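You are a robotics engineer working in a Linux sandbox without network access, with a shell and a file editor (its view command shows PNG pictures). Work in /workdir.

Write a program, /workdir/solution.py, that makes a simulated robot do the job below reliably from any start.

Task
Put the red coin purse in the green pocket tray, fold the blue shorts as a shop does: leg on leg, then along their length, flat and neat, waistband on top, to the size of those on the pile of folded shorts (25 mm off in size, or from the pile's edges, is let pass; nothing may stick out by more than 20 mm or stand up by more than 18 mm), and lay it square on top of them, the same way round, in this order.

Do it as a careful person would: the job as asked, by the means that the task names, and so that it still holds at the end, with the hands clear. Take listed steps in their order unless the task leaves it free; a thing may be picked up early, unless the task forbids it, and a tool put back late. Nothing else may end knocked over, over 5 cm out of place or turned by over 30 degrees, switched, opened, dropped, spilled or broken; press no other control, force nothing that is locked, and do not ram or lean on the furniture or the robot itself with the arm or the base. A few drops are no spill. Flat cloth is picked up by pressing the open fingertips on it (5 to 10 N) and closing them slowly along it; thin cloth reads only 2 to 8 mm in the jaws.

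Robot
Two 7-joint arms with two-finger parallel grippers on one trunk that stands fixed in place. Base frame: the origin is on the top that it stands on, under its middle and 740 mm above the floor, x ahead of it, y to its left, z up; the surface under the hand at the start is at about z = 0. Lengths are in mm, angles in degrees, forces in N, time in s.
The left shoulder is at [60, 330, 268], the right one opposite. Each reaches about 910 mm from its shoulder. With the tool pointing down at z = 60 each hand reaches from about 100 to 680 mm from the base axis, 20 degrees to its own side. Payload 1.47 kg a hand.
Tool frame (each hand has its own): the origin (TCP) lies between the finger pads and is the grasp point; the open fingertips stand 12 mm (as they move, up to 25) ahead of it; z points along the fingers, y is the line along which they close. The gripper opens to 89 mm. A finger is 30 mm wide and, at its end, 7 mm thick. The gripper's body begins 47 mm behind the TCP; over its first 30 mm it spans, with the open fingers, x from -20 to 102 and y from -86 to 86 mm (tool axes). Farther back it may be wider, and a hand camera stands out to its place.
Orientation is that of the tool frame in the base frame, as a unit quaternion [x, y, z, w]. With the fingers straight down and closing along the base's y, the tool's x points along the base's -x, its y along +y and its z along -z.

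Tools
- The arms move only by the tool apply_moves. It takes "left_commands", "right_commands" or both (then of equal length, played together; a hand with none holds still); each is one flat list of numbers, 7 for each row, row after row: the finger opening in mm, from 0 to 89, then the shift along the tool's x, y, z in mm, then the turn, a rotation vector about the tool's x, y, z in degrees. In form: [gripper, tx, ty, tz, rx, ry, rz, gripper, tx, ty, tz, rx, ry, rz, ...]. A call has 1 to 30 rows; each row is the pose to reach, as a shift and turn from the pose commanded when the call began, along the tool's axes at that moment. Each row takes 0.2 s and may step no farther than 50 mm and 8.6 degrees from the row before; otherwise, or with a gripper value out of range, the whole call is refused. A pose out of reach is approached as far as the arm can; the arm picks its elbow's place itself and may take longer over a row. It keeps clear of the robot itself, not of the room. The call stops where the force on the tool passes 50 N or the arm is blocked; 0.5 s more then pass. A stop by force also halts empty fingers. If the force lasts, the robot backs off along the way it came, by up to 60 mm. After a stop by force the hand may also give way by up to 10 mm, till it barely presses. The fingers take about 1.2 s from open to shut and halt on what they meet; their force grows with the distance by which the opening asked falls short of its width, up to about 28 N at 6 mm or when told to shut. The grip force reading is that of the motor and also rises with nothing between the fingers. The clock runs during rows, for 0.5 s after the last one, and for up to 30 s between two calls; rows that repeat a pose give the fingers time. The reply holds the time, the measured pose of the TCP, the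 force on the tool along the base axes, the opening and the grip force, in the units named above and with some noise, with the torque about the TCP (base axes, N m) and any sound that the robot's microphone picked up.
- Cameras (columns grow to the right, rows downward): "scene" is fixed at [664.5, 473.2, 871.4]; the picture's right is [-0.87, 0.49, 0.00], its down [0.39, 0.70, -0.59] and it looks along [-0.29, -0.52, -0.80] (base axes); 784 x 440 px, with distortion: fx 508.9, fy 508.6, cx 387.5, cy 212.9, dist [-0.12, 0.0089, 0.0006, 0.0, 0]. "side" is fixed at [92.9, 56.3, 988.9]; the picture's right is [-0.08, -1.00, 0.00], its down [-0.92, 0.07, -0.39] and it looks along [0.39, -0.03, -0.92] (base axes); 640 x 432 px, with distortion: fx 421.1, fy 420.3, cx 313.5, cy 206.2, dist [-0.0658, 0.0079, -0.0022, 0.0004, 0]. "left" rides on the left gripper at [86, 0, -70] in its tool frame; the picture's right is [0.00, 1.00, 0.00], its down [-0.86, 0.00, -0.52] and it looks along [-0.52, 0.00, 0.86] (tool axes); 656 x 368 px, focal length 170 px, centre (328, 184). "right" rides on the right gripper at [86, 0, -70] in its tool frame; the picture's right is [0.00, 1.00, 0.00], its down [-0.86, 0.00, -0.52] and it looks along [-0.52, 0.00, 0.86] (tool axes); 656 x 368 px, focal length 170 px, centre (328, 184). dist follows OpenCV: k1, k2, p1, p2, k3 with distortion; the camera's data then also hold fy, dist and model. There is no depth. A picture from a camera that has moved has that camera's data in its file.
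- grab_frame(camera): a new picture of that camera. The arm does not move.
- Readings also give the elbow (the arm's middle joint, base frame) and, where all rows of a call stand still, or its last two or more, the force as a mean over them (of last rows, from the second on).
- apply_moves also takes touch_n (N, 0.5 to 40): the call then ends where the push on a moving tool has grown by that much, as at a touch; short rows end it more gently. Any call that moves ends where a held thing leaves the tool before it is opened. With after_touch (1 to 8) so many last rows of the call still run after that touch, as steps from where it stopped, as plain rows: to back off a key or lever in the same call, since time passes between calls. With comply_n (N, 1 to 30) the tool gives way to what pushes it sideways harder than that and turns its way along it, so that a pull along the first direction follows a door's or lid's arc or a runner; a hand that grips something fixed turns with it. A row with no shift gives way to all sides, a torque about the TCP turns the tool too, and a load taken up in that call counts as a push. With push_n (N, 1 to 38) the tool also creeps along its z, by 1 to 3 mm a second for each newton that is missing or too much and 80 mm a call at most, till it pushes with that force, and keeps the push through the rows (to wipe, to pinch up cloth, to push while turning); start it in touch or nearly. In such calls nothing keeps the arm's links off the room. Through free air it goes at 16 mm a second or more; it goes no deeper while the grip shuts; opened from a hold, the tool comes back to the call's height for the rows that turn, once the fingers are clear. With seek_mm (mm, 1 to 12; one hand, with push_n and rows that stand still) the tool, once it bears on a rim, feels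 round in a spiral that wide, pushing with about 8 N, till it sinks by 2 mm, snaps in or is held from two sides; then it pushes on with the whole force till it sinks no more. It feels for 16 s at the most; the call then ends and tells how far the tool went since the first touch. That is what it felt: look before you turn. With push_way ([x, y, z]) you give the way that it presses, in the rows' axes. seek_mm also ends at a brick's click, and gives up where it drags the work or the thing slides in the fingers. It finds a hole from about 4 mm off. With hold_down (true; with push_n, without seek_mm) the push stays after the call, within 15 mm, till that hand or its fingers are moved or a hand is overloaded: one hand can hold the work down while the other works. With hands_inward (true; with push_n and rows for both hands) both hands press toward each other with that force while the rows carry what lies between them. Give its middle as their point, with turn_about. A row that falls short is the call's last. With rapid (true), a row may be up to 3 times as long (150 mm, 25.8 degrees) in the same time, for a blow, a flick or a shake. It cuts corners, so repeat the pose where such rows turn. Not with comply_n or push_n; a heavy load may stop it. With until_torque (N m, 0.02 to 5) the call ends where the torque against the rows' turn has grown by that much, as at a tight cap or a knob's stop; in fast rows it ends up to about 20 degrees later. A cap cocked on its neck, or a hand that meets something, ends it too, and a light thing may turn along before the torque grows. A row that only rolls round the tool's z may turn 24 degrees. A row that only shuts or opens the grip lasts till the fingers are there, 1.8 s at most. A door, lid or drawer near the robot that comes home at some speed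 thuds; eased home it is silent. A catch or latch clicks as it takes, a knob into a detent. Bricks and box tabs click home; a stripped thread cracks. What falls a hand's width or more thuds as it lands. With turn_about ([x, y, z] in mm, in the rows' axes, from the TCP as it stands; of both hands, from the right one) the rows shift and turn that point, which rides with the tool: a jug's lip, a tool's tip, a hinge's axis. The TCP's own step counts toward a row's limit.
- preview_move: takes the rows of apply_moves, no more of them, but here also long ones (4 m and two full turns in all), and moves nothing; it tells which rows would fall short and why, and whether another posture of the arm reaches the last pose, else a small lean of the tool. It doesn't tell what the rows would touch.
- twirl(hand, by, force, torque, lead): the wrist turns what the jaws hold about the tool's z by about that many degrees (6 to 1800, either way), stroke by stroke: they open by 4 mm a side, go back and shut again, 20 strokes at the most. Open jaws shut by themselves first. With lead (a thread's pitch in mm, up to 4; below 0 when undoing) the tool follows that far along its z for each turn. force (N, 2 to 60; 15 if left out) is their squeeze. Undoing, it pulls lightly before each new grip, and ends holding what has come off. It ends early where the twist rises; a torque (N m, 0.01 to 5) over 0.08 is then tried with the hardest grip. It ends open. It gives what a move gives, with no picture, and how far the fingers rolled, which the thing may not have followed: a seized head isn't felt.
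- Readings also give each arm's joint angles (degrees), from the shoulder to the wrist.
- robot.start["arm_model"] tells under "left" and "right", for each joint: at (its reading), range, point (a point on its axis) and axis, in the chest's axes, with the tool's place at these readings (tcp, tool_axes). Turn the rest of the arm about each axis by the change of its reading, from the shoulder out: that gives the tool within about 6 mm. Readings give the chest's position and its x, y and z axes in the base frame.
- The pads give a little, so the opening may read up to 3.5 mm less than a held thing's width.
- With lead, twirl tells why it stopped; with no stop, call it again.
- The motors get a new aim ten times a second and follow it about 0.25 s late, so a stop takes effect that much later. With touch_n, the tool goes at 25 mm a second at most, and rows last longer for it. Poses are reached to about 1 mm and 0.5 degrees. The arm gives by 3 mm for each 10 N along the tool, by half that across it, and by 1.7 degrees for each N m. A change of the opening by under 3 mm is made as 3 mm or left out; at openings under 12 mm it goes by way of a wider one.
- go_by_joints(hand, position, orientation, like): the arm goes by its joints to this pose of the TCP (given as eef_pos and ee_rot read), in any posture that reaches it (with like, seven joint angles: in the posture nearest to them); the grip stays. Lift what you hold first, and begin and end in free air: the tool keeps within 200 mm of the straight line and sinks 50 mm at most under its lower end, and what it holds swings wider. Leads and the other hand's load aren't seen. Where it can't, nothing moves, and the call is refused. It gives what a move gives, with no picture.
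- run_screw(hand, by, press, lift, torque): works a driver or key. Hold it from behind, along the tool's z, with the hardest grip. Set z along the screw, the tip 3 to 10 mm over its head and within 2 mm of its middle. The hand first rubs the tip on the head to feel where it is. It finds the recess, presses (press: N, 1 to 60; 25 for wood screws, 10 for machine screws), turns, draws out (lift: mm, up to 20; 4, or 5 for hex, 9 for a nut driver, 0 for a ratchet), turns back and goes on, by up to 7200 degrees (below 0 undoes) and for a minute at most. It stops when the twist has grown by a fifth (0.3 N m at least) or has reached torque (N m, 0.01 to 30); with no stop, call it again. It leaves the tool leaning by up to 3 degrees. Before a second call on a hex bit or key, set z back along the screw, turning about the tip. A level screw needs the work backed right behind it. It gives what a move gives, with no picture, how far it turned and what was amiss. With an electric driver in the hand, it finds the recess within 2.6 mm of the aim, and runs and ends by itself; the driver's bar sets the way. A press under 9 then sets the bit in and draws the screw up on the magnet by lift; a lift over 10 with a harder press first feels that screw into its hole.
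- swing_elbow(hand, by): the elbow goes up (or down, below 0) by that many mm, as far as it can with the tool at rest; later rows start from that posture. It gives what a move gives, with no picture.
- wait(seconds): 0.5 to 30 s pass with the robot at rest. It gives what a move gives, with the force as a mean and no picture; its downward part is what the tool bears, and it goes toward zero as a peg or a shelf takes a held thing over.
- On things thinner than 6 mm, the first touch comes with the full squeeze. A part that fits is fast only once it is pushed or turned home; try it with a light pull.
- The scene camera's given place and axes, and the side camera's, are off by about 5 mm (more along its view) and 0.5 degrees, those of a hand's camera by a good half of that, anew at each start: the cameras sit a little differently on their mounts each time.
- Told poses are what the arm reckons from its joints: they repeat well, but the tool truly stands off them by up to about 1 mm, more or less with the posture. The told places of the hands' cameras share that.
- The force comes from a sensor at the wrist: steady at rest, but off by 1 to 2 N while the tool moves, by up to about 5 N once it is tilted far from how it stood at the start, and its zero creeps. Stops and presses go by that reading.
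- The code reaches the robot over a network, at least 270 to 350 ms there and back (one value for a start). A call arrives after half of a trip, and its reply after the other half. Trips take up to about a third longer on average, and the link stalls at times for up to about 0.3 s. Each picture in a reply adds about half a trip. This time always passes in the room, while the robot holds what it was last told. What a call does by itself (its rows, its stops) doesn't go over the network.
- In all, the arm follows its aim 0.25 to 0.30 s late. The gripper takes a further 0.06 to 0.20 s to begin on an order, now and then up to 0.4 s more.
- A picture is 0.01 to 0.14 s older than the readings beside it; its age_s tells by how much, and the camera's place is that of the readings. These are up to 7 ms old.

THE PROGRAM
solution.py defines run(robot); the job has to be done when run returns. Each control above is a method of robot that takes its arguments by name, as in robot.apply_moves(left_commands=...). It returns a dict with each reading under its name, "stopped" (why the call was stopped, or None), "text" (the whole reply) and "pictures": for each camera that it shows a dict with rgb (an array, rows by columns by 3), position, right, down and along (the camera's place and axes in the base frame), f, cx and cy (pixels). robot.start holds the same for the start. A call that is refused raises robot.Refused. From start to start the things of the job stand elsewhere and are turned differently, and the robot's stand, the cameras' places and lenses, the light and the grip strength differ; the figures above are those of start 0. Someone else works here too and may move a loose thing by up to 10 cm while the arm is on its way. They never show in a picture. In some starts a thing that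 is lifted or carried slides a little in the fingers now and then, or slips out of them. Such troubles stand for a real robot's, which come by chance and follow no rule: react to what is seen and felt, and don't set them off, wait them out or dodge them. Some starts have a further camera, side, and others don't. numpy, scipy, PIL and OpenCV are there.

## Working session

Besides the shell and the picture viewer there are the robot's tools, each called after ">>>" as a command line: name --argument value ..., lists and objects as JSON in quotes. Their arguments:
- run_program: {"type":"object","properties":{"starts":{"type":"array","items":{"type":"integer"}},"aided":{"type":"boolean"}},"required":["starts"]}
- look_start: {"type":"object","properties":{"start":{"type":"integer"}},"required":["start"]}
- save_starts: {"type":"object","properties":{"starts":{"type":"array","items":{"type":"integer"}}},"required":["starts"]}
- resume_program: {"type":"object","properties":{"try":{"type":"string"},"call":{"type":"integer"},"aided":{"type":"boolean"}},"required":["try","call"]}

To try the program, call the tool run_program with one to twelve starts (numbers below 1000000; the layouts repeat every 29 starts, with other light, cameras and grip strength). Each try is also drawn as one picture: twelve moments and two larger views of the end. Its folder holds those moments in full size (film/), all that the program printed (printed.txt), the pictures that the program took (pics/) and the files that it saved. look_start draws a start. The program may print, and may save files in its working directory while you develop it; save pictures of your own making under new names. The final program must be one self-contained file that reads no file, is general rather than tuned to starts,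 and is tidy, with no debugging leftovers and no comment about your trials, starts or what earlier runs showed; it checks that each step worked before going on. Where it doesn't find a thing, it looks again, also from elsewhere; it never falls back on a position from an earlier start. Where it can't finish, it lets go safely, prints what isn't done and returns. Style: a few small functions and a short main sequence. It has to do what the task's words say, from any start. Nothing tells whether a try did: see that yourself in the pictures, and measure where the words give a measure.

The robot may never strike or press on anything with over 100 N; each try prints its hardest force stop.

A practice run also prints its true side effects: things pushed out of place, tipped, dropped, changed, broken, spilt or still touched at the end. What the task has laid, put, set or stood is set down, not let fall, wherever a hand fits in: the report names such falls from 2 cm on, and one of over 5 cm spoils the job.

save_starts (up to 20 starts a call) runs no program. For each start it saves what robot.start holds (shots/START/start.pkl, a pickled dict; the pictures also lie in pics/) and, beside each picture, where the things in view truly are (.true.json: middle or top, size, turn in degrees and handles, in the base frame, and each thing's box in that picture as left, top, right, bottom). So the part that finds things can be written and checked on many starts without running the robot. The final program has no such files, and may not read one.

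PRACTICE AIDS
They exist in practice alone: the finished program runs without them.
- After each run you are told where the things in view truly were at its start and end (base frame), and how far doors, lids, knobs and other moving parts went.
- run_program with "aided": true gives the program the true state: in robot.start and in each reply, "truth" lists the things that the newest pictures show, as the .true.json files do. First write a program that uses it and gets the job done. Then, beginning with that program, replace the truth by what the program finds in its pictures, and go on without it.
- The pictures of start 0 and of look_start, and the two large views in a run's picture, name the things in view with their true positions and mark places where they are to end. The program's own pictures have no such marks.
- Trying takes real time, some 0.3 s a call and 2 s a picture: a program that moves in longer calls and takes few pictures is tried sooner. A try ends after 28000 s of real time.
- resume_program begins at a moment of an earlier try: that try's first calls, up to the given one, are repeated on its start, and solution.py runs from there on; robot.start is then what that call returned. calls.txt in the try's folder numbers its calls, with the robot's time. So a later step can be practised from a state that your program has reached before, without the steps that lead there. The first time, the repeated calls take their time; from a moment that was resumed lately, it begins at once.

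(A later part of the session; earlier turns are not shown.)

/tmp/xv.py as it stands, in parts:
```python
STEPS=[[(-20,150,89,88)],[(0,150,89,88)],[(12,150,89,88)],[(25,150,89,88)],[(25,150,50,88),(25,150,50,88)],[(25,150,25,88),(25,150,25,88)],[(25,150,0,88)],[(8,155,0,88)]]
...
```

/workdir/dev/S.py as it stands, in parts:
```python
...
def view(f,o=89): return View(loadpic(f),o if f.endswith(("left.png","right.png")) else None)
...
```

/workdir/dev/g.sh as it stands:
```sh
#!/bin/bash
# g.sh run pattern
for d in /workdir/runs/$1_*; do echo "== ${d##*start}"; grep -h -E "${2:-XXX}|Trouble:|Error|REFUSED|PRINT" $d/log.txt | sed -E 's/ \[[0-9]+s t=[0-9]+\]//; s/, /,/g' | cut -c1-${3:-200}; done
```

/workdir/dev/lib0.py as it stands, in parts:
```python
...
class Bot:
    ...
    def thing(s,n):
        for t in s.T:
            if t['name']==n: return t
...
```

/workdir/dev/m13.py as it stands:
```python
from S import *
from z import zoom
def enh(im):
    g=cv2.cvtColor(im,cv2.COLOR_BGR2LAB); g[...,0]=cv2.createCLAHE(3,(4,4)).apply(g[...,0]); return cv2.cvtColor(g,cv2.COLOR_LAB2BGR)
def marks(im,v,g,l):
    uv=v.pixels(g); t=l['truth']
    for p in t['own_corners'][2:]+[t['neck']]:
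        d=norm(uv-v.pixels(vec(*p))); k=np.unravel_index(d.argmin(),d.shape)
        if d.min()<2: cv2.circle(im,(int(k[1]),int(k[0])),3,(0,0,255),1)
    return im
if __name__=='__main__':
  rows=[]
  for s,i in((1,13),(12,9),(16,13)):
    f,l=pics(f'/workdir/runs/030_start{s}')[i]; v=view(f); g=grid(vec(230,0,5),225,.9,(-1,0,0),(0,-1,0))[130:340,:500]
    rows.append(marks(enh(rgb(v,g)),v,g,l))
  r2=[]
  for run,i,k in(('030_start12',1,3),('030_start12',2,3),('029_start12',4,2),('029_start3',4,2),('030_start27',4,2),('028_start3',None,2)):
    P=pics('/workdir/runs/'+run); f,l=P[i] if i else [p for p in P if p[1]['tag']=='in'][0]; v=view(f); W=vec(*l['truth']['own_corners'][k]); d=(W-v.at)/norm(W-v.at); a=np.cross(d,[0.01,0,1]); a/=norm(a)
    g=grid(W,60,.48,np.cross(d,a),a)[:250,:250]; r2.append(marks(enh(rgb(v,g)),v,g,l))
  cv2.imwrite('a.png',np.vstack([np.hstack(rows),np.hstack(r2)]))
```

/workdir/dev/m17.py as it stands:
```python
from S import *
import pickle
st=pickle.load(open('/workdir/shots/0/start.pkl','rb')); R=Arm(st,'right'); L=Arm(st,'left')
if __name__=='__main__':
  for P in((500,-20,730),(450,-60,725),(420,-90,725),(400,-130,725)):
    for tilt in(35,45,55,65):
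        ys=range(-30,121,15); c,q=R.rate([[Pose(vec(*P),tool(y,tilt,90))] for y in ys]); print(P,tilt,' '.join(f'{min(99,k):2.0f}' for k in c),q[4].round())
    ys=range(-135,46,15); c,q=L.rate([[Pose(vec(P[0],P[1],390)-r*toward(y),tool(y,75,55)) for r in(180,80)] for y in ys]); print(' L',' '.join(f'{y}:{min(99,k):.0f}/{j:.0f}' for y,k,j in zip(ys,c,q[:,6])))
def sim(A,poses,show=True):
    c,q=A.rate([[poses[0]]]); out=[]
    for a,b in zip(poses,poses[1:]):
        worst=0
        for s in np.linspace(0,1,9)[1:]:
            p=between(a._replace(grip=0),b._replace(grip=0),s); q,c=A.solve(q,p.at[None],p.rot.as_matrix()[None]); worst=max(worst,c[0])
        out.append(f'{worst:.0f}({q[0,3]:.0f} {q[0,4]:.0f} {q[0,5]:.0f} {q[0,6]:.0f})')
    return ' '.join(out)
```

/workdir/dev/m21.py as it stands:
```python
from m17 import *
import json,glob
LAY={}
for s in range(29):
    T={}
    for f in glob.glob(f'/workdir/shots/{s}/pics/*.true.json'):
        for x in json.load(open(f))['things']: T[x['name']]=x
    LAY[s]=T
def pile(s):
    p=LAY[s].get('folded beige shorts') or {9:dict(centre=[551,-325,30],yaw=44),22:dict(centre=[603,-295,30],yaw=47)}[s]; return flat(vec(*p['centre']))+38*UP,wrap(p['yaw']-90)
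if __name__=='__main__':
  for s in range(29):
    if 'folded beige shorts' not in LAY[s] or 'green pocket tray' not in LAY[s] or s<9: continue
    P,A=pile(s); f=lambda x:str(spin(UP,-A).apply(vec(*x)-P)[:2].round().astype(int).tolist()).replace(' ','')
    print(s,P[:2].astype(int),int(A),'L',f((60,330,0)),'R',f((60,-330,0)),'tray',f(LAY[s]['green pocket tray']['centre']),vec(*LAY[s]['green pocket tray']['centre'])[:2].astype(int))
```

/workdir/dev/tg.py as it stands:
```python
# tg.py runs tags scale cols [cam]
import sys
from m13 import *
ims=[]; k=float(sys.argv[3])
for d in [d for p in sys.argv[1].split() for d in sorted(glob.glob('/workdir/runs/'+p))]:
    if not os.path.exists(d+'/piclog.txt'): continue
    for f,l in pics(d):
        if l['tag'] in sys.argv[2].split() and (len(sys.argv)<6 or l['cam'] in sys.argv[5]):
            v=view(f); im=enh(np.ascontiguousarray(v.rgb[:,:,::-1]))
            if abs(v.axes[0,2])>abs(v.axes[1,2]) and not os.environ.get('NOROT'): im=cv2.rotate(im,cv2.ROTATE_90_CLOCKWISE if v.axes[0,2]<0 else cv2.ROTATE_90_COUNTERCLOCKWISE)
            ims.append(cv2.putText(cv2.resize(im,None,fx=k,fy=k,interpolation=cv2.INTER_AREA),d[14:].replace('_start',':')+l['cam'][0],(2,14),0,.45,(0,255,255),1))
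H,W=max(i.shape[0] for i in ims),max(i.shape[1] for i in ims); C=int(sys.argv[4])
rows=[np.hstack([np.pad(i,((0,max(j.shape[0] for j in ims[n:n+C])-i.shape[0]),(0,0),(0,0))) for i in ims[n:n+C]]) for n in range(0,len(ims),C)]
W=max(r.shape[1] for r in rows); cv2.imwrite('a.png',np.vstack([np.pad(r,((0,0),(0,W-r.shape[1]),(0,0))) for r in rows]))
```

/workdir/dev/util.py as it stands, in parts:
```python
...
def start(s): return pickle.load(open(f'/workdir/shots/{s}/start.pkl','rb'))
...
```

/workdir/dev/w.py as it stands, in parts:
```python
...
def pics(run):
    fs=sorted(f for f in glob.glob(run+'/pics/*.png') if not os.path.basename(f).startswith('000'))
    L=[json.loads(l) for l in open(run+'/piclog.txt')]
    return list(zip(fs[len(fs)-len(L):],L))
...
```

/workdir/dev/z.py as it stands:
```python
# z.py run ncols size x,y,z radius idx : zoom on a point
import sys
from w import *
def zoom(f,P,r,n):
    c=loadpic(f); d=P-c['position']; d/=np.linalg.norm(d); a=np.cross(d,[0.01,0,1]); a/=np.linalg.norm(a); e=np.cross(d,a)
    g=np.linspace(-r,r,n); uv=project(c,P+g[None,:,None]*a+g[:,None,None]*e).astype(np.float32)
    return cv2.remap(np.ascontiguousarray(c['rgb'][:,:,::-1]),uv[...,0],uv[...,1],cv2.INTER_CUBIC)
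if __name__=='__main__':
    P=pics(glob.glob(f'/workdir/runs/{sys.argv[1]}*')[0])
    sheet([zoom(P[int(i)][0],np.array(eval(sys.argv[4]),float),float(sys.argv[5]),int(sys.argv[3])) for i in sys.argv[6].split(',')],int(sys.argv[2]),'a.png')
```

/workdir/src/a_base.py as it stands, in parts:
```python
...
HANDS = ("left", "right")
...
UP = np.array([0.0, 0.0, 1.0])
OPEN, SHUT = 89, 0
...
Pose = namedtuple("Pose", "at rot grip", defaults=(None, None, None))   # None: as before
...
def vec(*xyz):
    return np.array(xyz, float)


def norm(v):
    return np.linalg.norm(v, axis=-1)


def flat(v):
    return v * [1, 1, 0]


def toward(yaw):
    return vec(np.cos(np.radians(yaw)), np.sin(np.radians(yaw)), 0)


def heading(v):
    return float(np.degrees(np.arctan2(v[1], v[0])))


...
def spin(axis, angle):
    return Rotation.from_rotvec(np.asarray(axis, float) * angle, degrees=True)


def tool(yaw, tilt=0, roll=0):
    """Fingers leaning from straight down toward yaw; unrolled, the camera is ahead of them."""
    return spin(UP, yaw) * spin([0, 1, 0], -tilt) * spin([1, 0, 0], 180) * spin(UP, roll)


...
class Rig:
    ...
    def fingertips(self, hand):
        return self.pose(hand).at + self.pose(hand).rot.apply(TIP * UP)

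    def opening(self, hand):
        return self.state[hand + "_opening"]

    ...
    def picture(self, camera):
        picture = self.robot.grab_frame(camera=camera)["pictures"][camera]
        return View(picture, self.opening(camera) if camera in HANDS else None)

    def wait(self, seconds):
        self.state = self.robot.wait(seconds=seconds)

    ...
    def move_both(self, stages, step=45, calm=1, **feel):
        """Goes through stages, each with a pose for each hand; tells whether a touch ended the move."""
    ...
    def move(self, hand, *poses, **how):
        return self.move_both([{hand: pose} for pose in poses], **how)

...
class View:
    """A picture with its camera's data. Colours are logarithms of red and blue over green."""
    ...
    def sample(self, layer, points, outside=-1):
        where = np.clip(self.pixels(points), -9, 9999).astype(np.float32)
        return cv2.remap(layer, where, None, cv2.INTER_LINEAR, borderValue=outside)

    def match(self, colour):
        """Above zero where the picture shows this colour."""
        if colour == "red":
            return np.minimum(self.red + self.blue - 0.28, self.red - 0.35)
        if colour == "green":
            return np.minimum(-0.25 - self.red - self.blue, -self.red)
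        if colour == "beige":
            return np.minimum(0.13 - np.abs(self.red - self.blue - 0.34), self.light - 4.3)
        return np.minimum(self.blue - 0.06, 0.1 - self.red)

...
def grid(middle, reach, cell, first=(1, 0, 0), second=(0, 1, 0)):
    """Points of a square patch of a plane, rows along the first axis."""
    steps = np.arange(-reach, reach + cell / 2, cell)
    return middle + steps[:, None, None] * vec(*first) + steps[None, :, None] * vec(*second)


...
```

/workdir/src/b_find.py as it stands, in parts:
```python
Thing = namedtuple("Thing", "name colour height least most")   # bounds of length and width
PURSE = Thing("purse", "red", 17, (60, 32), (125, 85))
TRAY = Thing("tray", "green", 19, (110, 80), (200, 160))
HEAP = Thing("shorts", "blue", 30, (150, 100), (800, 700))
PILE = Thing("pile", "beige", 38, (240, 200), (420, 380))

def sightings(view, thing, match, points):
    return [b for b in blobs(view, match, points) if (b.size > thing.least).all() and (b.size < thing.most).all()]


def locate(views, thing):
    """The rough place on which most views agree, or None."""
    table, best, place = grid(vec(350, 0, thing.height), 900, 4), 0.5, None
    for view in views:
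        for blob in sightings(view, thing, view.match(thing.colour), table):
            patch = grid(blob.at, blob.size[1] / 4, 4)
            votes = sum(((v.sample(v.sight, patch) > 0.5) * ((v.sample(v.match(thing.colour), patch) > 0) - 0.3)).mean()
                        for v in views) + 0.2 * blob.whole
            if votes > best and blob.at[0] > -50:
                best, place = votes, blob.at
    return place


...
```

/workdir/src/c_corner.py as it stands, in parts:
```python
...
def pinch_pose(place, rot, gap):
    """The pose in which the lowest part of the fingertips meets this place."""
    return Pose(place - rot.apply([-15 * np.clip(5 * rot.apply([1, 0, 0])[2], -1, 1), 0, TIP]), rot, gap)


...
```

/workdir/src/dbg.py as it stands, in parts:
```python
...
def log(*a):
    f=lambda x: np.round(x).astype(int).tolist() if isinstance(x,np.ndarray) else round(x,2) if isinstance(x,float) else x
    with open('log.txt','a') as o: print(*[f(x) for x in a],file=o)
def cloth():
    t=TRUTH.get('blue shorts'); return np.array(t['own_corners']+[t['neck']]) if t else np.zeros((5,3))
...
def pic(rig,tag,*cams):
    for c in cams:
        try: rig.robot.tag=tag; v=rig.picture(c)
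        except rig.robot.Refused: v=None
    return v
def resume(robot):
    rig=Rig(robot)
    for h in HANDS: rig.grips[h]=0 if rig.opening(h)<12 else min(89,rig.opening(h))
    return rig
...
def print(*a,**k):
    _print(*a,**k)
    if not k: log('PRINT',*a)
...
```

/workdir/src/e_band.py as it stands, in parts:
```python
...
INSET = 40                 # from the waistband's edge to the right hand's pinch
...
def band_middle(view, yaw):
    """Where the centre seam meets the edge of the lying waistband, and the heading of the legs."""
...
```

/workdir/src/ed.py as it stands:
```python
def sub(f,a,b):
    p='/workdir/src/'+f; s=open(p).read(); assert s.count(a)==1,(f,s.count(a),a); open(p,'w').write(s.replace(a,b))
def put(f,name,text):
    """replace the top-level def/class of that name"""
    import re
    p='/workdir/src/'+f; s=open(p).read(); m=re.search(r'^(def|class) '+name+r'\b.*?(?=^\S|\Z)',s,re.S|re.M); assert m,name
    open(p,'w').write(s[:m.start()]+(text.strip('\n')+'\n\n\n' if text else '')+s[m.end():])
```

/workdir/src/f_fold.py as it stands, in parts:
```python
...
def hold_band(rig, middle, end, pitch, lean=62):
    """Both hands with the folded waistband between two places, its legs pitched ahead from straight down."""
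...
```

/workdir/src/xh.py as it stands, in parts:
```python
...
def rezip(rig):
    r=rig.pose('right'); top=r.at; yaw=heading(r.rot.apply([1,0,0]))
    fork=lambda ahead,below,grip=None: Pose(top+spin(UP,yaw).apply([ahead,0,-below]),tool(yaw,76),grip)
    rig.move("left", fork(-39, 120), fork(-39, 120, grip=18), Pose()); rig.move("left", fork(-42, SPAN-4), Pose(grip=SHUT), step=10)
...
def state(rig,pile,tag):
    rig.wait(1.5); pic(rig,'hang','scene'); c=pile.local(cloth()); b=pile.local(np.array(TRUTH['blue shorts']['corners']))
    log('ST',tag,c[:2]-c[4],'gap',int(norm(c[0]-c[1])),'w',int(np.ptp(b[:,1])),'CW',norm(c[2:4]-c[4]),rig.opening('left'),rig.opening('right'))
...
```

View /workdir/dev/a.png

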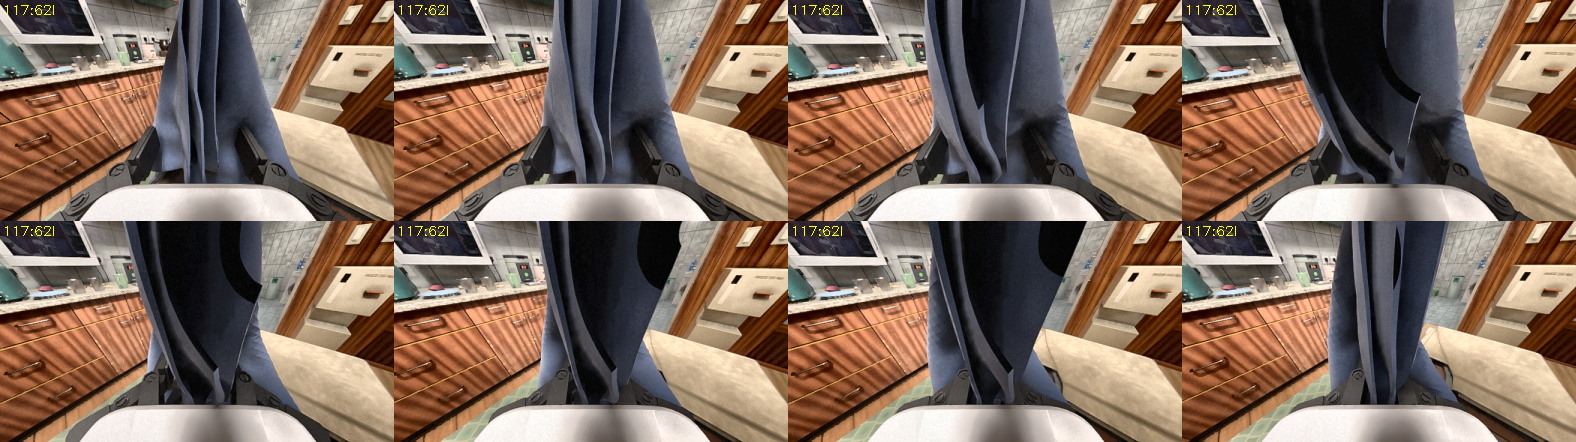

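```bash
cd /workdir; cat > src/x18.py <<'E'
def ends(rig,tag):
    pic(rig,'pin','right'); p=rig.pose('right'); e=spin(UP,-heading(p.rot.apply([1,0,0]))).apply(cloth()[2:]-p.at)[[1,0,2]]
    log('ST',tag,e,'d',int(e[0,0]-e[1,0]),rig.opening('right'),vec(*rig.state['right_ft_force'])); return e
def run(robot):
    rig=resume(robot); middle,yaw=band_middle(rig.picture('right'),-8)
    pose=pinch_pose(middle+INSET*toward(yaw)+14*UP,tool(yaw+3.3),GAP)
    rig.move('right',pose._replace(at=pose.at+40*UP),pose)
    rig.move('right',Pose(rig.pose('right').at-30*UP),step=5,touch_n=4)
    rig.move('right',Pose(),Pose(grip=GAP/2),Pose(grip=SHUT),push_n=PUSH); ends(rig,'pinch'); s=flat(rig.pose('right').at)
    for p in PATH:
        rig.move('right',Pose(s+spin(UP,yaw).apply(p)),step=25); ends(rig,p)
E
cd src; ./v 'GAP,PUSH,PATH=86,7,[(10,0,60),(25,0,100),(40,0,150),(90,0,190),(145,0,230),(210,0,280),(275,0,330)]' x18.py
```

```text
(no output)
```

>>> resume_program --try "108_start62" --call 62 --aided true

```text
start 62: the program ran to its end; ended at 150 s after 19 calls; force stops 0; side effects: din shorts is still touched; picture: runs/118_start62/film.png
truly, at the start (base frame, mm): red coin purse middle [362.0, -324.0, 10.0], turned 133.0 degrees; din dish top [521.0, -79.0, 4.0], turned 148.0 degrees; blue shorts middle [415.0, -639.0, 34.0], its own corners (two of the hem, then the upper outer ends) [[443.0, -676.0, 1.0], [520.0, -571.0, 1.0], [440.0, -505.0, 5.0], [324.0, -600.0, 2.0]], the middle of its top edge [448.0, -568.0, 1.0], 18% lying open; green pocket tray middle [521.0, -79.0, 11.0], turned 148.0 degrees
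truly, at the end (base frame, mm): din dish top [521.0, -79.0, 4.0], turned 148.0 degrees; blue shorts middle [556.0, -25.0, 114.0], its own corners (two of the hem, then the upper outer ends) [[512.0, -199.0, 1.0], [684.0, 6.0, -163.0], [473.0, -9.0, 167.0], [503.0, -30.0, 155.0]], the middle of its top edge [508.0, -4.0, 344.0], 19% lying open; green pocket tray middle [521.0, -79.0, 11.0], turned 148.0 degrees; folded beige shorts middle [664.0, -282.0, 30.0], turned 49.0 degrees; folded grey shorts middle [685.0, -285.0, 14.0], turned 47.0 degrees; linen board middle [669.0, -280.0, 3.0], turned 48.0 degrees
```

>>> resume_program --try "108_start61" --call 62 --aided true

```text
start 61: the program ran to its end; ended at 156 s after 19 calls; force stops 0; side effects: din shorts is still touched; picture: runs/119_start61/film.png
truly, at the start (base frame, mm): red coin purse middle [383.0, -444.0, 10.0], turned 132.0 degrees; din dish top [454.0, -200.0, 4.0], turned 131.0 degrees; blue shorts middle [416.0, -709.0, 34.0], its own corners (two of the hem, then the upper outer ends) [[444.0, -746.0, 1.0], [520.0, -640.0, 1.0], [440.0, -575.0, 5.0], [325.0, -671.0, 2.0]], the middle of its top edge [448.0, -638.0, 1.0], 18% lying open; green pocket tray middle [454.0, -200.0, 11.0], turned 131.0 degrees
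truly, at the end (base frame, mm): din dish top [454.0, -200.0, 4.0], turned 131.0 degrees; blue shorts middle [546.0, -72.0, 113.0], its own corners (two of the hem, then the upper outer ends) [[475.0, -236.0, 11.0], [600.0, 10.0, -168.0], [507.0, -30.0, 151.0], [481.0, -72.0, 157.0]], the middle of its top edge [505.0, -41.0, 339.0], 21% lying open; green pocket tray middle [454.0, -200.0, 11.0], turned 131.0 degrees
```

```bash
cd /workdir/dev; for r in 118 119; do ./g.sh $r "^(ST|CRASH)" 130; done; python3 tg.py '118* 119*' 'pin' 0.3 8
```

```text
== 62
ST pinch [[-71,-137,-14],[-33,154,-17],[-37,6,13]] d -37 7.9 [1,0,7]
ST (10,0,60) [[-80,-125,-42],[-42,146,-43],[-36,2,14]] d -37 6.5 [0,0,-1]
ST (25,0,100) [[-90,-84,-87],[-55,125,-92],[-37,2,13]] d -34 6.5 [1,0,-1]
ST (40,0,150) [[-85,-31,-144],[-65,76,-147],[-36,2,14]] d -19 6.5 [0,0,-1]
ST (90,0,190) [[-60,5,-172],[-73,30,-161],[-36,2,13]] d 12 6.5 [0,0,-1]
ST (145,0,230) [[-55,-16,-174],[-68,3,-165],[-36,2,14]] d 13 6.5 [0,0,-2]
ST (210,0,280) [[-52,-8,-176],[-67,9,-166],[-37,2,13]] d 15 6.5 [0,0,-2]
ST (275,0,330) [[-41,-21,-176],[-71,5,-164],[-36,1,14]] d 29 6.5 [0,-1,-2]
== 61
ST pinch [[-66,-141,-13],[-26,155,-21],[-36,8,8]] d -39 8.1 [1,0,8]
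ST (10,0,60) [[-77,-130,-42],[-35,151,-50],[-37,7,8]] d -42 8.1 [0,0,0]
ST (25,0,100) [[-90,-90,-86],[-43,129,-94],[-37,6,8]] d -47 8.1 [0,1,-1]
ST (40,0,150) [[-85,-43,-144],[-45,80,-148],[-37,6,9]] d -39 8.1 [1,0,-1]
ST (90,0,190) [[-65,4,-173],[-45,29,-175],[-37,5,8]] d -20 8.1 [1,1,-1]
ST (145,0,230) [[-64,-16,-174],[-48,18,-176],[-37,6,9]] d -15 8.1 [0,0,-2]
ST (210,0,280) [[-54,-36,-172],[-44,11,-178],[-37,4,8]] d -9 8.1 [0,0,-2]
ST (275,0,330) [[-54,-33,-174],[-37,13,-180],[-37,4,8]] d -17 8.1 [0,0,-2]
```

View /workdir/dev/a.png

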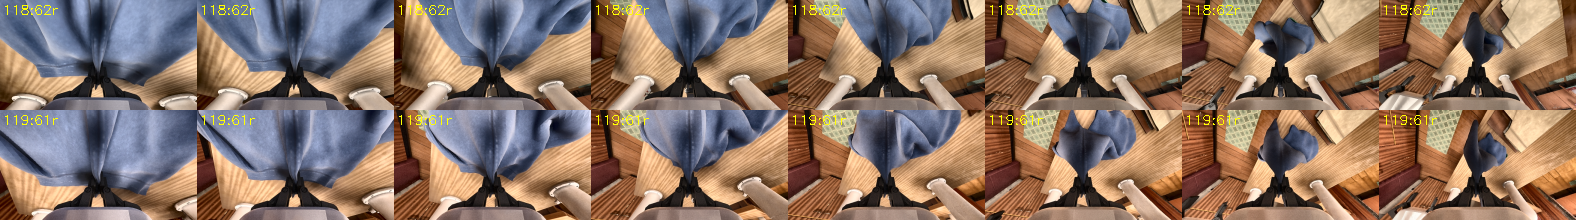

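```bash
cd /workdir; cat > src/x19.py <<'E'
def ends(rig,tag):
    pic(rig,'pin','left'); p=rig.pose('right'); e=(p.rot*tool(0).inv()).inv().apply(cloth()-p.at)
    log('ST',tag,e[[3,2,4]],'d',int(e[3,0]-e[2,0]),'hem',e[1]-e[0],rig.opening('right'),rig.opening('left')); return e
def run(robot):
    rig=resume(robot); rezip(rig); ends(rig,'zip')
    for height,droop,pitch,lean in ((500,50,60,62),(620,45,30,70),(630,DROOP,0,85)):
        m=vec(450,-40,height); rig.move_both([hold_band(rig,m,m+spin(toward(-10),-droop).apply(160*toward(80)),pitch,lean)],calm=3)
    rig.wait(2); ends(rig,'up'); pic(rig,'pin','scene')
    l=rig.pose('left')
    for g,deep in STEPS:
        rig.move('left',Pose(l.at+l.rot.apply([0,0,deep]),grip=g),Pose(),Pose(),step=12); ends(rig,(g,deep))
    pic(rig,'pin','scene')
E
cd src; ./v 'DROOP,STEPS=50,[(0,5),(40,5),(40,5),(0,5),(45,5),(45,30),(45,55),(0,55)]' x19.py
```

```text
(no output)
```

>>> resume_program --try "108_start62" --call 70 --aided true

```text
start 62: the program ran to its end; ended at 198 s after 26 calls; force stops 0; side effects: din shorts is still touched; picture: runs/120_start62/film.png
truly, at the start (base frame, mm): red coin purse middle [362.0, -324.0, 10.0], turned 133.0 degrees; din dish top [521.0, -79.0, 4.0], turned 148.0 degrees; blue shorts middle [415.0, -639.0, 34.0], its own corners (two of the hem, then the upper outer ends) [[443.0, -676.0, 1.0], [520.0, -571.0, 1.0], [440.0, -505.0, 5.0], [324.0, -600.0, 2.0]], the middle of its top edge [448.0, -568.0, 1.0], 18% lying open; green pocket tray middle [521.0, -79.0, 11.0], turned 148.0 degrees
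truly, at the end (base frame, mm): red coin purse middle [521.0, -77.0, 14.0], turned 57.0 degrees; din dish top [521.0, -79.0, 4.0], turned 148.0 degrees; blue shorts middle [451.0, -74.0, 361.0], its own corners (two of the hem, then the upper outer ends) [[388.0, -58.0, 101.0], [505.0, -125.0, 84.0], [468.0, 41.0, 480.0], [461.0, 22.0, 460.0]], the middle of its top edge [444.0, -51.0, 638.0], 10% lying open
```

```bash
cd /workdir/dev; for r in 120; do ./g.sh $r "^(ST|CRASH)" 130; done; python3 tg.py '120*' 'pin' 0.4 6
```

```text
== 62
ST zip [[-49,-2,-180],[-72,5,-167],[-37,1,13]] d 22 hem [184,211,-162] 6.0 6.5
ST up [[-54,-33,-178],[-73,-26,-166],[-35,1,13]] d 18 hem [30,140,-28] 6.0 6.5
ST (0,5) [[-49,-32,-178],[-68,-25,-166],[-35,1,13]] d 18 hem [34,141,-22] 6.0 6.5
ST (40,5) [[-45,-49,-172],[-68,-34,-165],[-35,1,13]] d 23 hem [30,131,-26] 6.0 40.4
ST (40,5) [[-45,-50,-172],[-68,-34,-165],[-35,1,13]] d 22 hem [31,135,-24] 6.0 40.4
ST (0,5) [[-45,-33,-175],[-68,-27,-167],[-35,1,13]] d 22 hem [30,133,-25] 6.0 5.2
ST (45,5) [[-45,-52,-170],[-68,-35,-165],[-35,1,13]] d 23 hem [27,136,-27] 6.0 45.1
ST (45,30) [[-18,-52,-175],[-49,-41,-167],[-36,0,12]] d 31 hem [41,132,-17] 6.0 45.1
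ST (45,55) [[4,-52,-172],[-25,-40,-169],[-36,-2,12]] d 28 hem [47,129,-10] 6.0 45.1
ST (0,55) [[5,-31,-175],[-23,-27,-171],[-36,-2,12]] d 27 hem [45,126,-11] 6.0 4.8
```

View /workdir/dev/a.png

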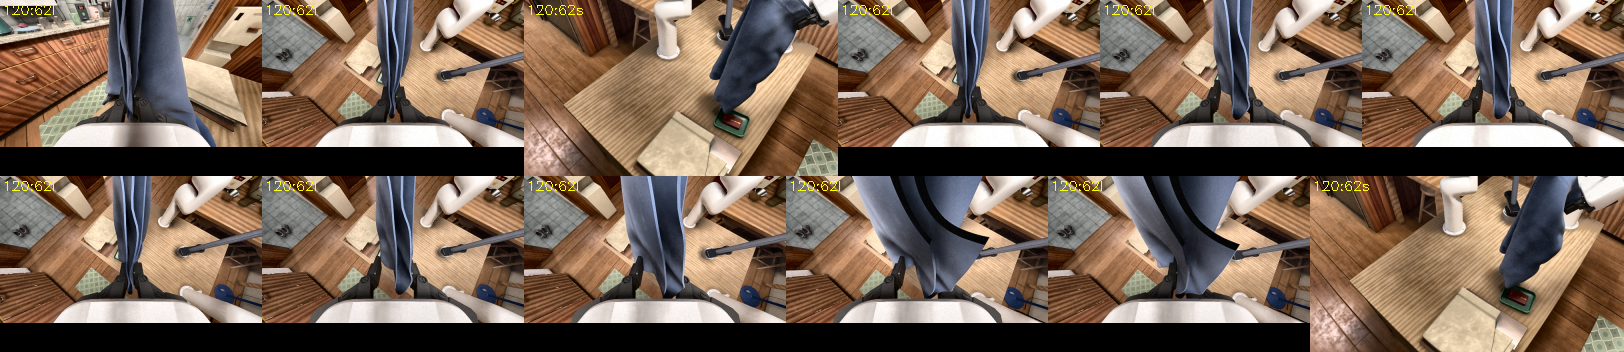

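```bash
cd /workdir/src; python3 - <<'E'
from ed import *
sub('x18.py',"""        rig.move('right',Pose(s+spin(UP,yaw).apply(p)),step=25); ends(rig,p)""",
"""        if np.isscalar(p): rig.move('right',Pose(grip=p)); ends(rig,p); rig.move('right',Pose(grip=0))
        else: rig.move('right',Pose(s+spin(UP,yaw).apply(p)),step=25)
        ends(rig,p)""")
E
./v 'GAP,PUSH,PATH=86,7,[(5,0,65),16,(10,0,105),16,(40,0,150),(90,0,190),(275,0,330)]' x18.py
```

```text
(no output)
```

>>> resume_program --try "108_start62" --call 62 --aided true

```text
start 62: the program ran to its end; ended at 155 s after 23 calls; force stops 0; side effects: none; picture: runs/121_start62/film.png
truly, at the start (base frame, mm): red coin purse middle [362.0, -324.0, 10.0], turned 133.0 degrees; din dish top [521.0, -79.0, 4.0], turned 148.0 degrees; blue shorts middle [415.0, -639.0, 34.0], its own corners (two of the hem, then the upper outer ends) [[443.0, -676.0, 1.0], [520.0, -571.0, 1.0], [440.0, -505.0, 5.0], [324.0, -600.0, 2.0]], the middle of its top edge [448.0, -568.0, 1.0], 18% lying open; green pocket tray middle [521.0, -79.0, 11.0], turned 148.0 degrees
truly, at the end (base frame, mm): din dish top [521.0, -79.0, 4.0], turned 148.0 degrees; blue shorts middle [417.0, 1.0, 12.0], its own corners (two of the hem, then the upper outer ends) [[513.0, -198.0, 1.0], [545.0, 126.0, -119.0], [243.0, 172.0, 6.0], [194.0, -102.0, 14.0]], the middle of its top edge [241.0, 27.0, 52.0], 52% lying open; green pocket tray middle [521.0, -79.0, 11.0], turned 148.0 degrees; folded beige shorts middle [664.0, -282.0, 30.0], turned 49.0 degrees; folded grey shorts middle [685.0, -285.0, 14.0], turned 47.0 degrees; linen board middle [669.0, -280.0, 3.0], turned 48.0 degrees
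```

>>> resume_program --try "108_start61" --call 62 --aided true

```text
start 61: the program ran to its end; ended at 161 s after 23 calls; force stops 0; side effects: none; picture: runs/122_start61/film.png
truly, at the start (base frame, mm): red coin purse middle [383.0, -444.0, 10.0], turned 132.0 degrees; din dish top [454.0, -200.0, 4.0], turned 131.0 degrees; blue shorts middle [416.0, -709.0, 34.0], its own corners (two of the hem, then the upper outer ends) [[444.0, -746.0, 1.0], [520.0, -640.0, 1.0], [440.0, -575.0, 5.0], [325.0, -671.0, 2.0]], the middle of its top edge [448.0, -638.0, 1.0], 18% lying open; green pocket tray middle [454.0, -200.0, 11.0], turned 131.0 degrees
truly, at the end (base frame, mm): din dish top [454.0, -200.0, 4.0], turned 131.0 degrees; blue shorts middle [416.0, -24.0, -16.0], its own corners (two of the hem, then the upper outer ends) [[474.0, -236.0, 13.0], [545.0, 42.0, -270.0], [289.0, 179.0, 6.0], [179.0, -104.0, 15.0]], the middle of its top edge [244.0, 43.0, 40.0], 54% lying open; green pocket tray middle [454.0, -200.0, 11.0], turned 131.0 degrees; folded beige shorts middle [655.0, -358.0, 30.0], turned 43.0 degrees
```

```bash
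cd /workdir/dev; for r in 121 122; do ./g.sh $r "^(ST|CRASH)" 130; done
```

```text
== 62
ST pinch [[-70,-138,-14],[-34,153,-17],[-37,5,14]] d -35 7.9 [-1,-1,8]
ST (5,0,65) [[-75,-127,-47],[-36,147,-50],[-36,4,14]] d -38 7.9 [0,0,-1]
ST 16 [[-77,-128,-47],[-36,153,-53],[-35,5,-6]] d -40 16.1 [0,0,0]
ST 16 [[-77,-128,-47],[-36,153,-53],[-35,0,-6]] d -40 5.2 [0,0,0]
ST (10,0,105) [[-85,-115,-90],[-42,148,-96],[-35,0,-5]] d -42 5.2 [0,0,-1]
ST 16 [[-85,-118,-91],[-42,157,-99],[-41,12,-53]] d -42 16.1 [0,0,0]
ST 16 [[-85,-118,-91],[-42,157,-99],[-41,12,-53]] d -42 0.0 [0,0,0]
ST (40,0,150) [[-116,-117,-136],[-73,158,-144],[-72,13,-98]] d -42 0.0 [0,0,0]
ST (90,0,190) [[-165,-114,-176],[-122,161,-184],[-121,16,-138]] d -42 0.0 [0,0,0]
ST (275,0,330) [[-349,-103,-316],[-306,172,-324],[-305,27,-278]] d -42 0.0 [0,0,0]
== 61
ST pinch [[-66,-141,-13],[-26,155,-21],[-36,8,8]] d -39 8.1 [1,0,8]
ST (5,0,65) [[-73,-130,-47],[-30,152,-54],[-36,6,9]] d -43 8.1 [1,0,0]
ST 16 [[-74,-132,-47],[-23,165,-56],[-41,8,-18]] d -51 16.0 [0,0,0]
ST 16 [[-74,-132,-47],[-23,165,-56],[-41,4,-18]] d -51 8.1 [1,0,0]
ST (10,0,105) [[-77,-132,-87],[-29,156,-87],[-44,18,-62]] d -48 8.1 [1,0,0]
ST 16 [[-79,-134,-90],[-26,165,-99],[-44,23,-65]] d -52 16.0 [0,0,0]
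ST 16 [[-79,-134,-90],[-26,165,-99],[-44,23,-65]] d -52 0.0 [0,0,0]
ST (40,0,150) [[-110,-132,-135],[-58,167,-144],[-75,25,-110]] d -52 0.0 [0,0,0]
ST (90,0,190) [[-160,-131,-175],[-107,168,-184],[-125,26,-150]] d -53 0.0 [0,0,0]
ST (275,0,330) [[-345,-120,-315],[-292,179,-324],[-310,37,-290]] d -52 0.0 [0,0,0]
```

```bash
cd /workdir/src; python3 - <<'E'
from ed import *
sub('x18.py',"""    pose=pinch_pose(""",
"""    if SMOOTH:
        P=lambda x,y,z:pinch_pose(middle+spin(UP,yaw).apply([x,y,z]),tool(yaw+90,0,0),40)
        rig.move('right',Pose(rig.pose('right').at+[0,-40,0])); rig.move('left',Pose(P(150,170,200).at,tool(yaw)),P(150,170,60)); t=rig.move('left',P(150,170,-2),step=5,touch_n=2); z=rig.fingertips('left')[2]; log('ST',t,z)
        rig.move('left',P(120,170+SMOOTH,z),step=12); rig.move('left',P(120,170+SMOOTH,150),Pose(vec(400,250,260),tool(-40,30),89)); rig.move('right',Pose(rig.pose('right').at+[0,40,0]))
        middle,yaw=band_middle(pic(rig,'pin','right'),-8); log('ST',middle,yaw)
    pose=pinch_pose(""")
E
./v 'GAP,PUSH,SMOOTH,PATH=86,7,65,[(40,0,150),(90,0,190),(275,0,330)]' x18.py
```

```text
(no output)
```

>>> resume_program --try "108_start62" --call 62 --aided true

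```text
start 62: the program ran to its end; ended at 163 s after 18 calls; force stops 0; side effects: din shorts is still touched; picture: runs/123_start62/film.png
truly, at the start (base frame, mm): red coin purse middle [362.0, -324.0, 10.0], turned 133.0 degrees; din dish top [521.0, -79.0, 4.0], turned 148.0 degrees; blue shorts middle [415.0, -639.0, 34.0], its own corners (two of the hem, then the upper outer ends) [[443.0, -676.0, 1.0], [520.0, -571.0, 1.0], [440.0, -505.0, 5.0], [324.0, -600.0, 2.0]], the middle of its top edge [448.0, -568.0, 1.0], 18% lying open; green pocket tray middle [521.0, -79.0, 11.0], turned 148.0 degrees
truly, at the end (base frame, mm): din dish top [521.0, -78.0, 4.0], turned 148.0 degrees; blue shorts middle [553.0, -16.0, 114.0], its own corners (two of the hem, then the upper outer ends) [[513.0, -198.0, 1.0], [599.0, 82.0, -165.0], [497.0, 24.0, 154.0], [493.0, -33.0, 156.0]], the middle of its top edge [507.0, 3.0, 342.0], 19% lying open; green pocket tray middle [521.0, -78.0, 11.0], turned 148.0 degrees; folded beige shorts middle [664.0, -282.0, 30.0], turned 49.0 degrees; folded grey shorts middle [685.0, -285.0, 14.0], turned 47.0 degrees; linen board middle [669.0, -280.0, 3.0], turned 48.0 degrees
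```

```bash
cd /workdir/dev; for r in 123; do ./g.sh $r "^(ST|CRASH)" 130; done;  python3 tg.py '123*' 'pin' 0.5 5
```

```text
== 62
ST True 2.8
ST [229,25,0] -4.71
ST pinch [[-69,-139,-14],[-55,150,-21],[-38,3,11]] d -14 7.9 [2,0,6]
ST (40,0,150) [[-90,-44,-139],[-62,82,-144],[-38,3,12]] d -28 7.9 [0,0,-1]
ST (90,0,190) [[-67,10,-172],[-57,34,-171],[-38,1,12]] d -10 7.9 [0,0,-2]
ST (275,0,330) [[-51,-30,-175],[-47,25,-176],[-38,1,11]] d -3 7.9 [0,0,-2]
```

View /workdir/dev/a.png

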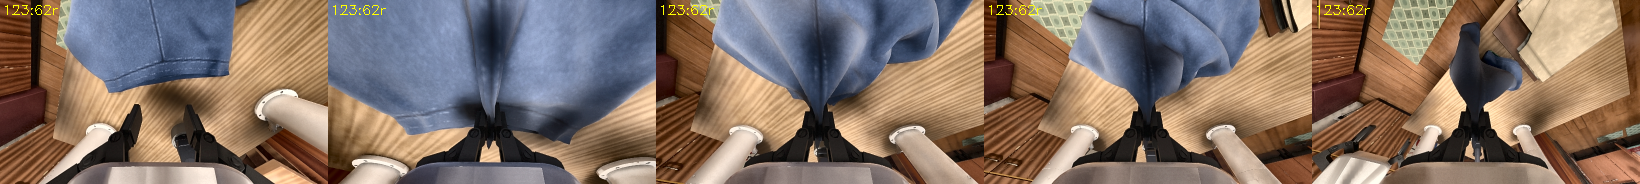

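```bash
cd /workdir/dev; sed -E 's/ \[[0-9]+s t=[0-9]+\]//; s/ q\(.*\)//' ../runs/108_start59/log.txt | grep -v "^ *!" | sed -n '25,42p' | cut -c1-150; python3 tg.py '108_start59' 'look pick_corner' 0.4 6; cp a.png b.png; python3 tg.py '108_start67' 'search' 0.4 6; python3 -c "
import cv2,numpy as np
a,b=cv2.imread('a.png'),cv2.imread('b.png'); W=max(a.shape[1],b.shape[1]); cv2.imwrite('a.png',np.vstack([np.pad(i,((0,0),(0,W-i.shape[1]),(0,0))) for i in(b,a)]))"
```

```text
#26   pic7 right look [[320,-421,1],[405,-323,1],[331,-250,6],[208,-336,2],[334,-313,1]] 115.0
#27 pick_corner R(200 -280 182) o=15.6 F(0 -0 -0) 
#28 pick_corner* R(213 -336 138) o=15.6 F(0 -0 -0) 
#30 pick_corner* R(215 -335 138) o=15.6 F(0 -0 0) 
#32 pick_corner R(215 -335 138) o=80.0 F(0 -0 0) 
#33   pic8 right pick_corner [[320,-421,1],[405,-323,1],[331,-250,6],[208,-336,2],[334,-313,1]] 115.0
#34 pick_corner R(192 -337 95) o=15.6 F(0 -0 0) 
#35 pick_corner R(230 -324 38) o=42.8 F(-1 -0 -0) 
#36 pinch R(230 -324 31) o=43.2 F(-1 0 4): the force on the tool changed by as much as was asked; the commanded 
#37 pinch R(231 -326 30) o=1.6 F(1 -0 9) 
#38 pick_corner R(228 -325 146) o=0.8 F(0 -0 -1) 
#39 look* R(274 -325 242) o=0.0 F(1 1 2): the held thing left the tool; the commanded pose is now the measured one
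#40 look* R(253 -362 312) o=0.0 F(0 0 -0) 
#41   pic9 right look [[320,-420,1],[420,-323,1],[344,-247,7],[133,-364,10],[288,-287,1]] 96.0
#42 look* R(250 -360 342) o=0.0 F(0 -0 0) 
#43   pic10 right look [[320,-420,1],[420,-323,1],[344,-247,7],[133,-364,10],[288,-287,1]] 96.0
#44 look* R(250 -359 372) o=0.0 F(0 -0 -0) 
#45   pic11 right look [[320,-420,1],[420,-323,1],[344,-247,7],[133,-364,10],[288,-287,1]] 96.0
```

View /workdir/dev/a.png

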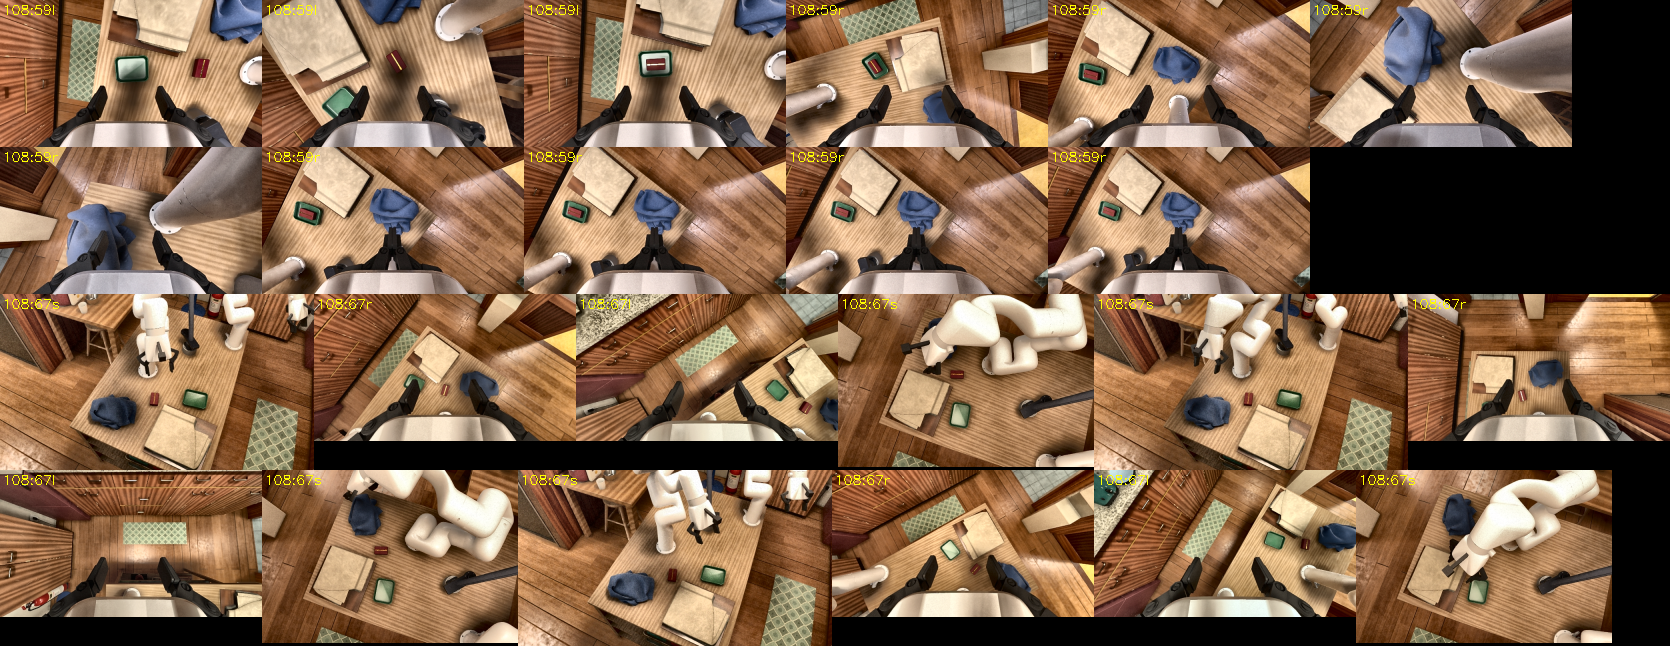

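```bash
cd /workdir/dev; for d in ../runs/108_* ../runs/102_*; do echo -n "${d##*start}: "; grep -E "^#[0-9]+ .*(pinch|pick_corner|take_free_corner|lay_band) " $d/log.txt | grep -oE "(pinch|pick_corner|take_free_corner) [RL]\([-0-9 ]+\) o=[0-9]\.[0-9]" | sed -E 's/(.{4}).* o=/\1 /' | tr '\n' ' '; echo -n "| "; done; echo; cat S.py | head -40; ls ../shots | wc -l; cat > c1.py <<'E'
from m13 import *
for f,l in pics('/workdir/runs/108_start67')[:8]:
    v=view(f); print(l['cam'],[(round(float(np.median(v.sample(v.red-v.blue,grid(p,40,4),np.nan))),2),round(float(np.median(v.sample(v.light,grid(p,40,4),np.nan))),2)) for p in(vec(551,-325,38),vec(230,-100,0))])
E
python3 c1.py
```

```text
58: pinc 2.1 pick 2.1 take 4.5 pinc 8.1 | 59: pinc 1.6 pick 0.8 | 60: pinc 2.3 pick 2.3 take 3.2 pinc 8.4 | 61: pinc 2.0 pick 2.0 take 3.6 pinc 8.5 | 62: pinc 1.9 pick 1.9 take 3.1 pinc 7.2 | 64: pinc 2.2 pick 2.2 take 3.6 pinc 5.8 | 65: pinc 2.4 pick 2.0 take 3.2 pinc 8.4 | 66: pinc 2.5 pick 2.2 take 3.6 pinc 6.5 | 67: | 68: pinc 2.4 pick 2.4 take 3.1 pinc 6.0 | 69: pinc 2.2 pick 1.9 take 3.3 pinc 9.6 | 70: pinc 2.5 pick 2.1 take 4.0 pinc 8.4 | 29: | 30: | 32: pinc 2.4 pick 2.4 take 3.1 pinc 7.5 | 33: pinc 2.0 pick 2.0 take 3.2 pinc 5.2 | 34: pinc 2.5 pick 2.5 take 3.2 pinc 9.1 | 35: pinc 2.4 pick 2.4 take 3.2 pinc 6.4 | 36: pinc 2.1 pick 2.1 take 3.6 pinc 7.6 | 37: pinc 2.1 pick 2.1 take 3.6 pinc 7.3 | 39: pinc 1.9 pick 1.9 take 4.1 pinc 6.5 | 45: pinc 2.4 pick 2.4 take 4.0 pinc 6.4 | 51: pinc 2.2 pick 2.2 take 4.0 pinc 7.9 | 56: | 
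import glob as _g
from w import *
for _f in sorted(_g.glob('/workdir/src/[a-h]_*.py')): exec(compile(open(_f).read(),_f,'exec'))
def view(f,o=89): return View(loadpic(f),o if f.endswith(("left.png","right.png")) else None)
def rgb(v,points): return v.sample(np.ascontiguousarray(v.rgb[:,:,::-1]),points,0)
29
scene [(0.5, 5.09), (0.72, 4.95)]
right [(0.49, 5.08), (0.64, 3.28)]
left [(0.36, 5.29), (0.59, 5.08)]
side [(0.54, 4.96), (0.74, 4.79)]
scene [(0.5, 5.08), (0.72, 4.94)]
right [(0.48, 5.13), (0.2, 5.21)]
left [(nan, nan), (nan, nan)]
side [(0.55, 4.93), (0.74, 4.75)]
```

```bash
cd /workdir/src; python3 - <<'E'
from ed import *
sub('a_base.py','''        """Above zero where the picture shows this colour."""
''','''        """Above zero where the picture shows this colour: one of three by name, or a beige by its warmth."""
''')
sub('a_base.py','''        if colour == "beige":
            return np.minimum(0.13 - np.abs(self.red - self.blue - 0.34), self.light - 4.3)
        return np.minimum(self.blue - 0.06, 0.1 - self.red)''','''        if colour == "blue":
            return np.minimum(self.blue - 0.06, 0.1 - self.red)
        return np.minimum(0.13 - np.abs(self.red - self.blue - colour), self.light - 4.3)''')
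sub('b_find.py','name colour height','name colours height')
sub('b_find.py','"purse", "red",','"purse", ("red",),'); sub('b_find.py','"tray", "green",','"tray", ("green",),'); sub('b_find.py','"shorts", "blue",','"shorts", ("blue",),')
sub('b_find.py','"pile", "beige",','"pile", (0.34, 0.26, 0.42, 0.5, 0.18),')
sub('b_find.py','''    for view in views:
        for blob in sightings(view, thing, view.match(thing.colour), table):''','''    for view, colour in product(views, thing.colours):
        for blob in sightings(view, thing, view.match(colour), table):''')
sub('b_find.py','v.match(thing.colour), patch','v.match(colour), patch')
sub('b_find.py','view.match(thing.colour)\n','view.match(thing.colours[0])\n')
E
cd ../dev; ls ../runs/108_start67/pics | head -8; cat > c2.py <<'E'
from m13 import *
from m21 import pile
import pickle,time
tr=lambda s:({9:(vec(551,-325,38),-46)}.get(s%29) or pile(s%29))[0]
E=lambda V,s:(lambda p:None if p is None else int(norm(p-tr(s))))(locate(V,PILE))
t=time.time()
print([E([View(p,89 if n in HANDS else None) for n,p in pickle.load(open(f'/workdir/shots/{s}/start.pkl','rb'))['pictures'].items()],s) for s in range(29)],time.time()-t)
for d in sorted(glob.glob('/workdir/runs/10[28]_*')):
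    s=int(d.split('start')[1]); P=[f for f,l in pics(d) if l['tag']=='search']; n=len(glob.glob(d+'/pics/000*.png'))
    print(s,E([view(f) for f in glob.glob(d+'/pics/000*.png')],s),[E([view(f) for f in P[i:i+n]],s) for i in range(0,len(P),n or 4)],end=' | ')
E
python3 c2.py
```

```text
000_left.json
000_left.png
000_right.json
000_right.png
000_scene.json
000_scene.png
000_side.json
000_side.pngTraceback (most recent call last):
  File "/workdir/dev/c2.py", line 7, in <module>
    print([E([View(p,89 if n in HANDS else None) for n,p in pickle.load(open(f'/workdir/shots/{s}/start.pkl','rb'))['pictures'].items()],s) for s in range(29)],time.time()-t)
           ~^^^^^^^^^^^^^^^^^^^^^^^^^^^^^^^^^^^^^^^^^^^^^^^^^^^^^^^^^^^^^^^^^^^^^^^^^^^^^^^^^^^^^^^^^^^^^^^^^^^^^^^^^^^^^^^^^^^^^^^^^^^^^^^
  File "/workdir/dev/c2.py", line 5, in <lambda>
    E=lambda V,s:(lambda p:None if p is None else int(norm(p-tr(s))))(locate(V,PILE))
                 ~~~~~~~~~~~~~~~~~~~~~~~~~~~~~~~~~~~~~~~~~~~~~~~~~~~~^^^^^^^^^^^^^^^^
  File "/workdir/dev/c2.py", line 5, in <lambda>
    E=lambda V,s:(lambda p:None if p is None else int(norm(p-tr(s))))(locate(V,PILE))
                                                             ~~^^^
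  File "/workdir/dev/c2.py", line 4, in <lambda>
    tr=lambda s:({9:(vec(551,-325,38),-46)}.get(s%29) or pile(s%29))[0]
                                                         ~~~~^^^^^^
  File "/workdir/dev/m21.py", line 10, in pile
    p=LAY[s].get('folded beige shorts') or {9:dict(centre=[551,-325,30],yaw=44),22:dict(centre=[603,-295,30],yaw=47)}[s]; return flat(vec(*p['centre']))+38*UP,wrap(p['yaw']-90)
                                           ~~~~~~~~~~~~~~~~~~~~~~~~~~~~~~~~~~~~~~~~~~~~~~~~~~~~~~~~~~~~~~~~~~~~~~~~~~^^^
KeyError: 25
```

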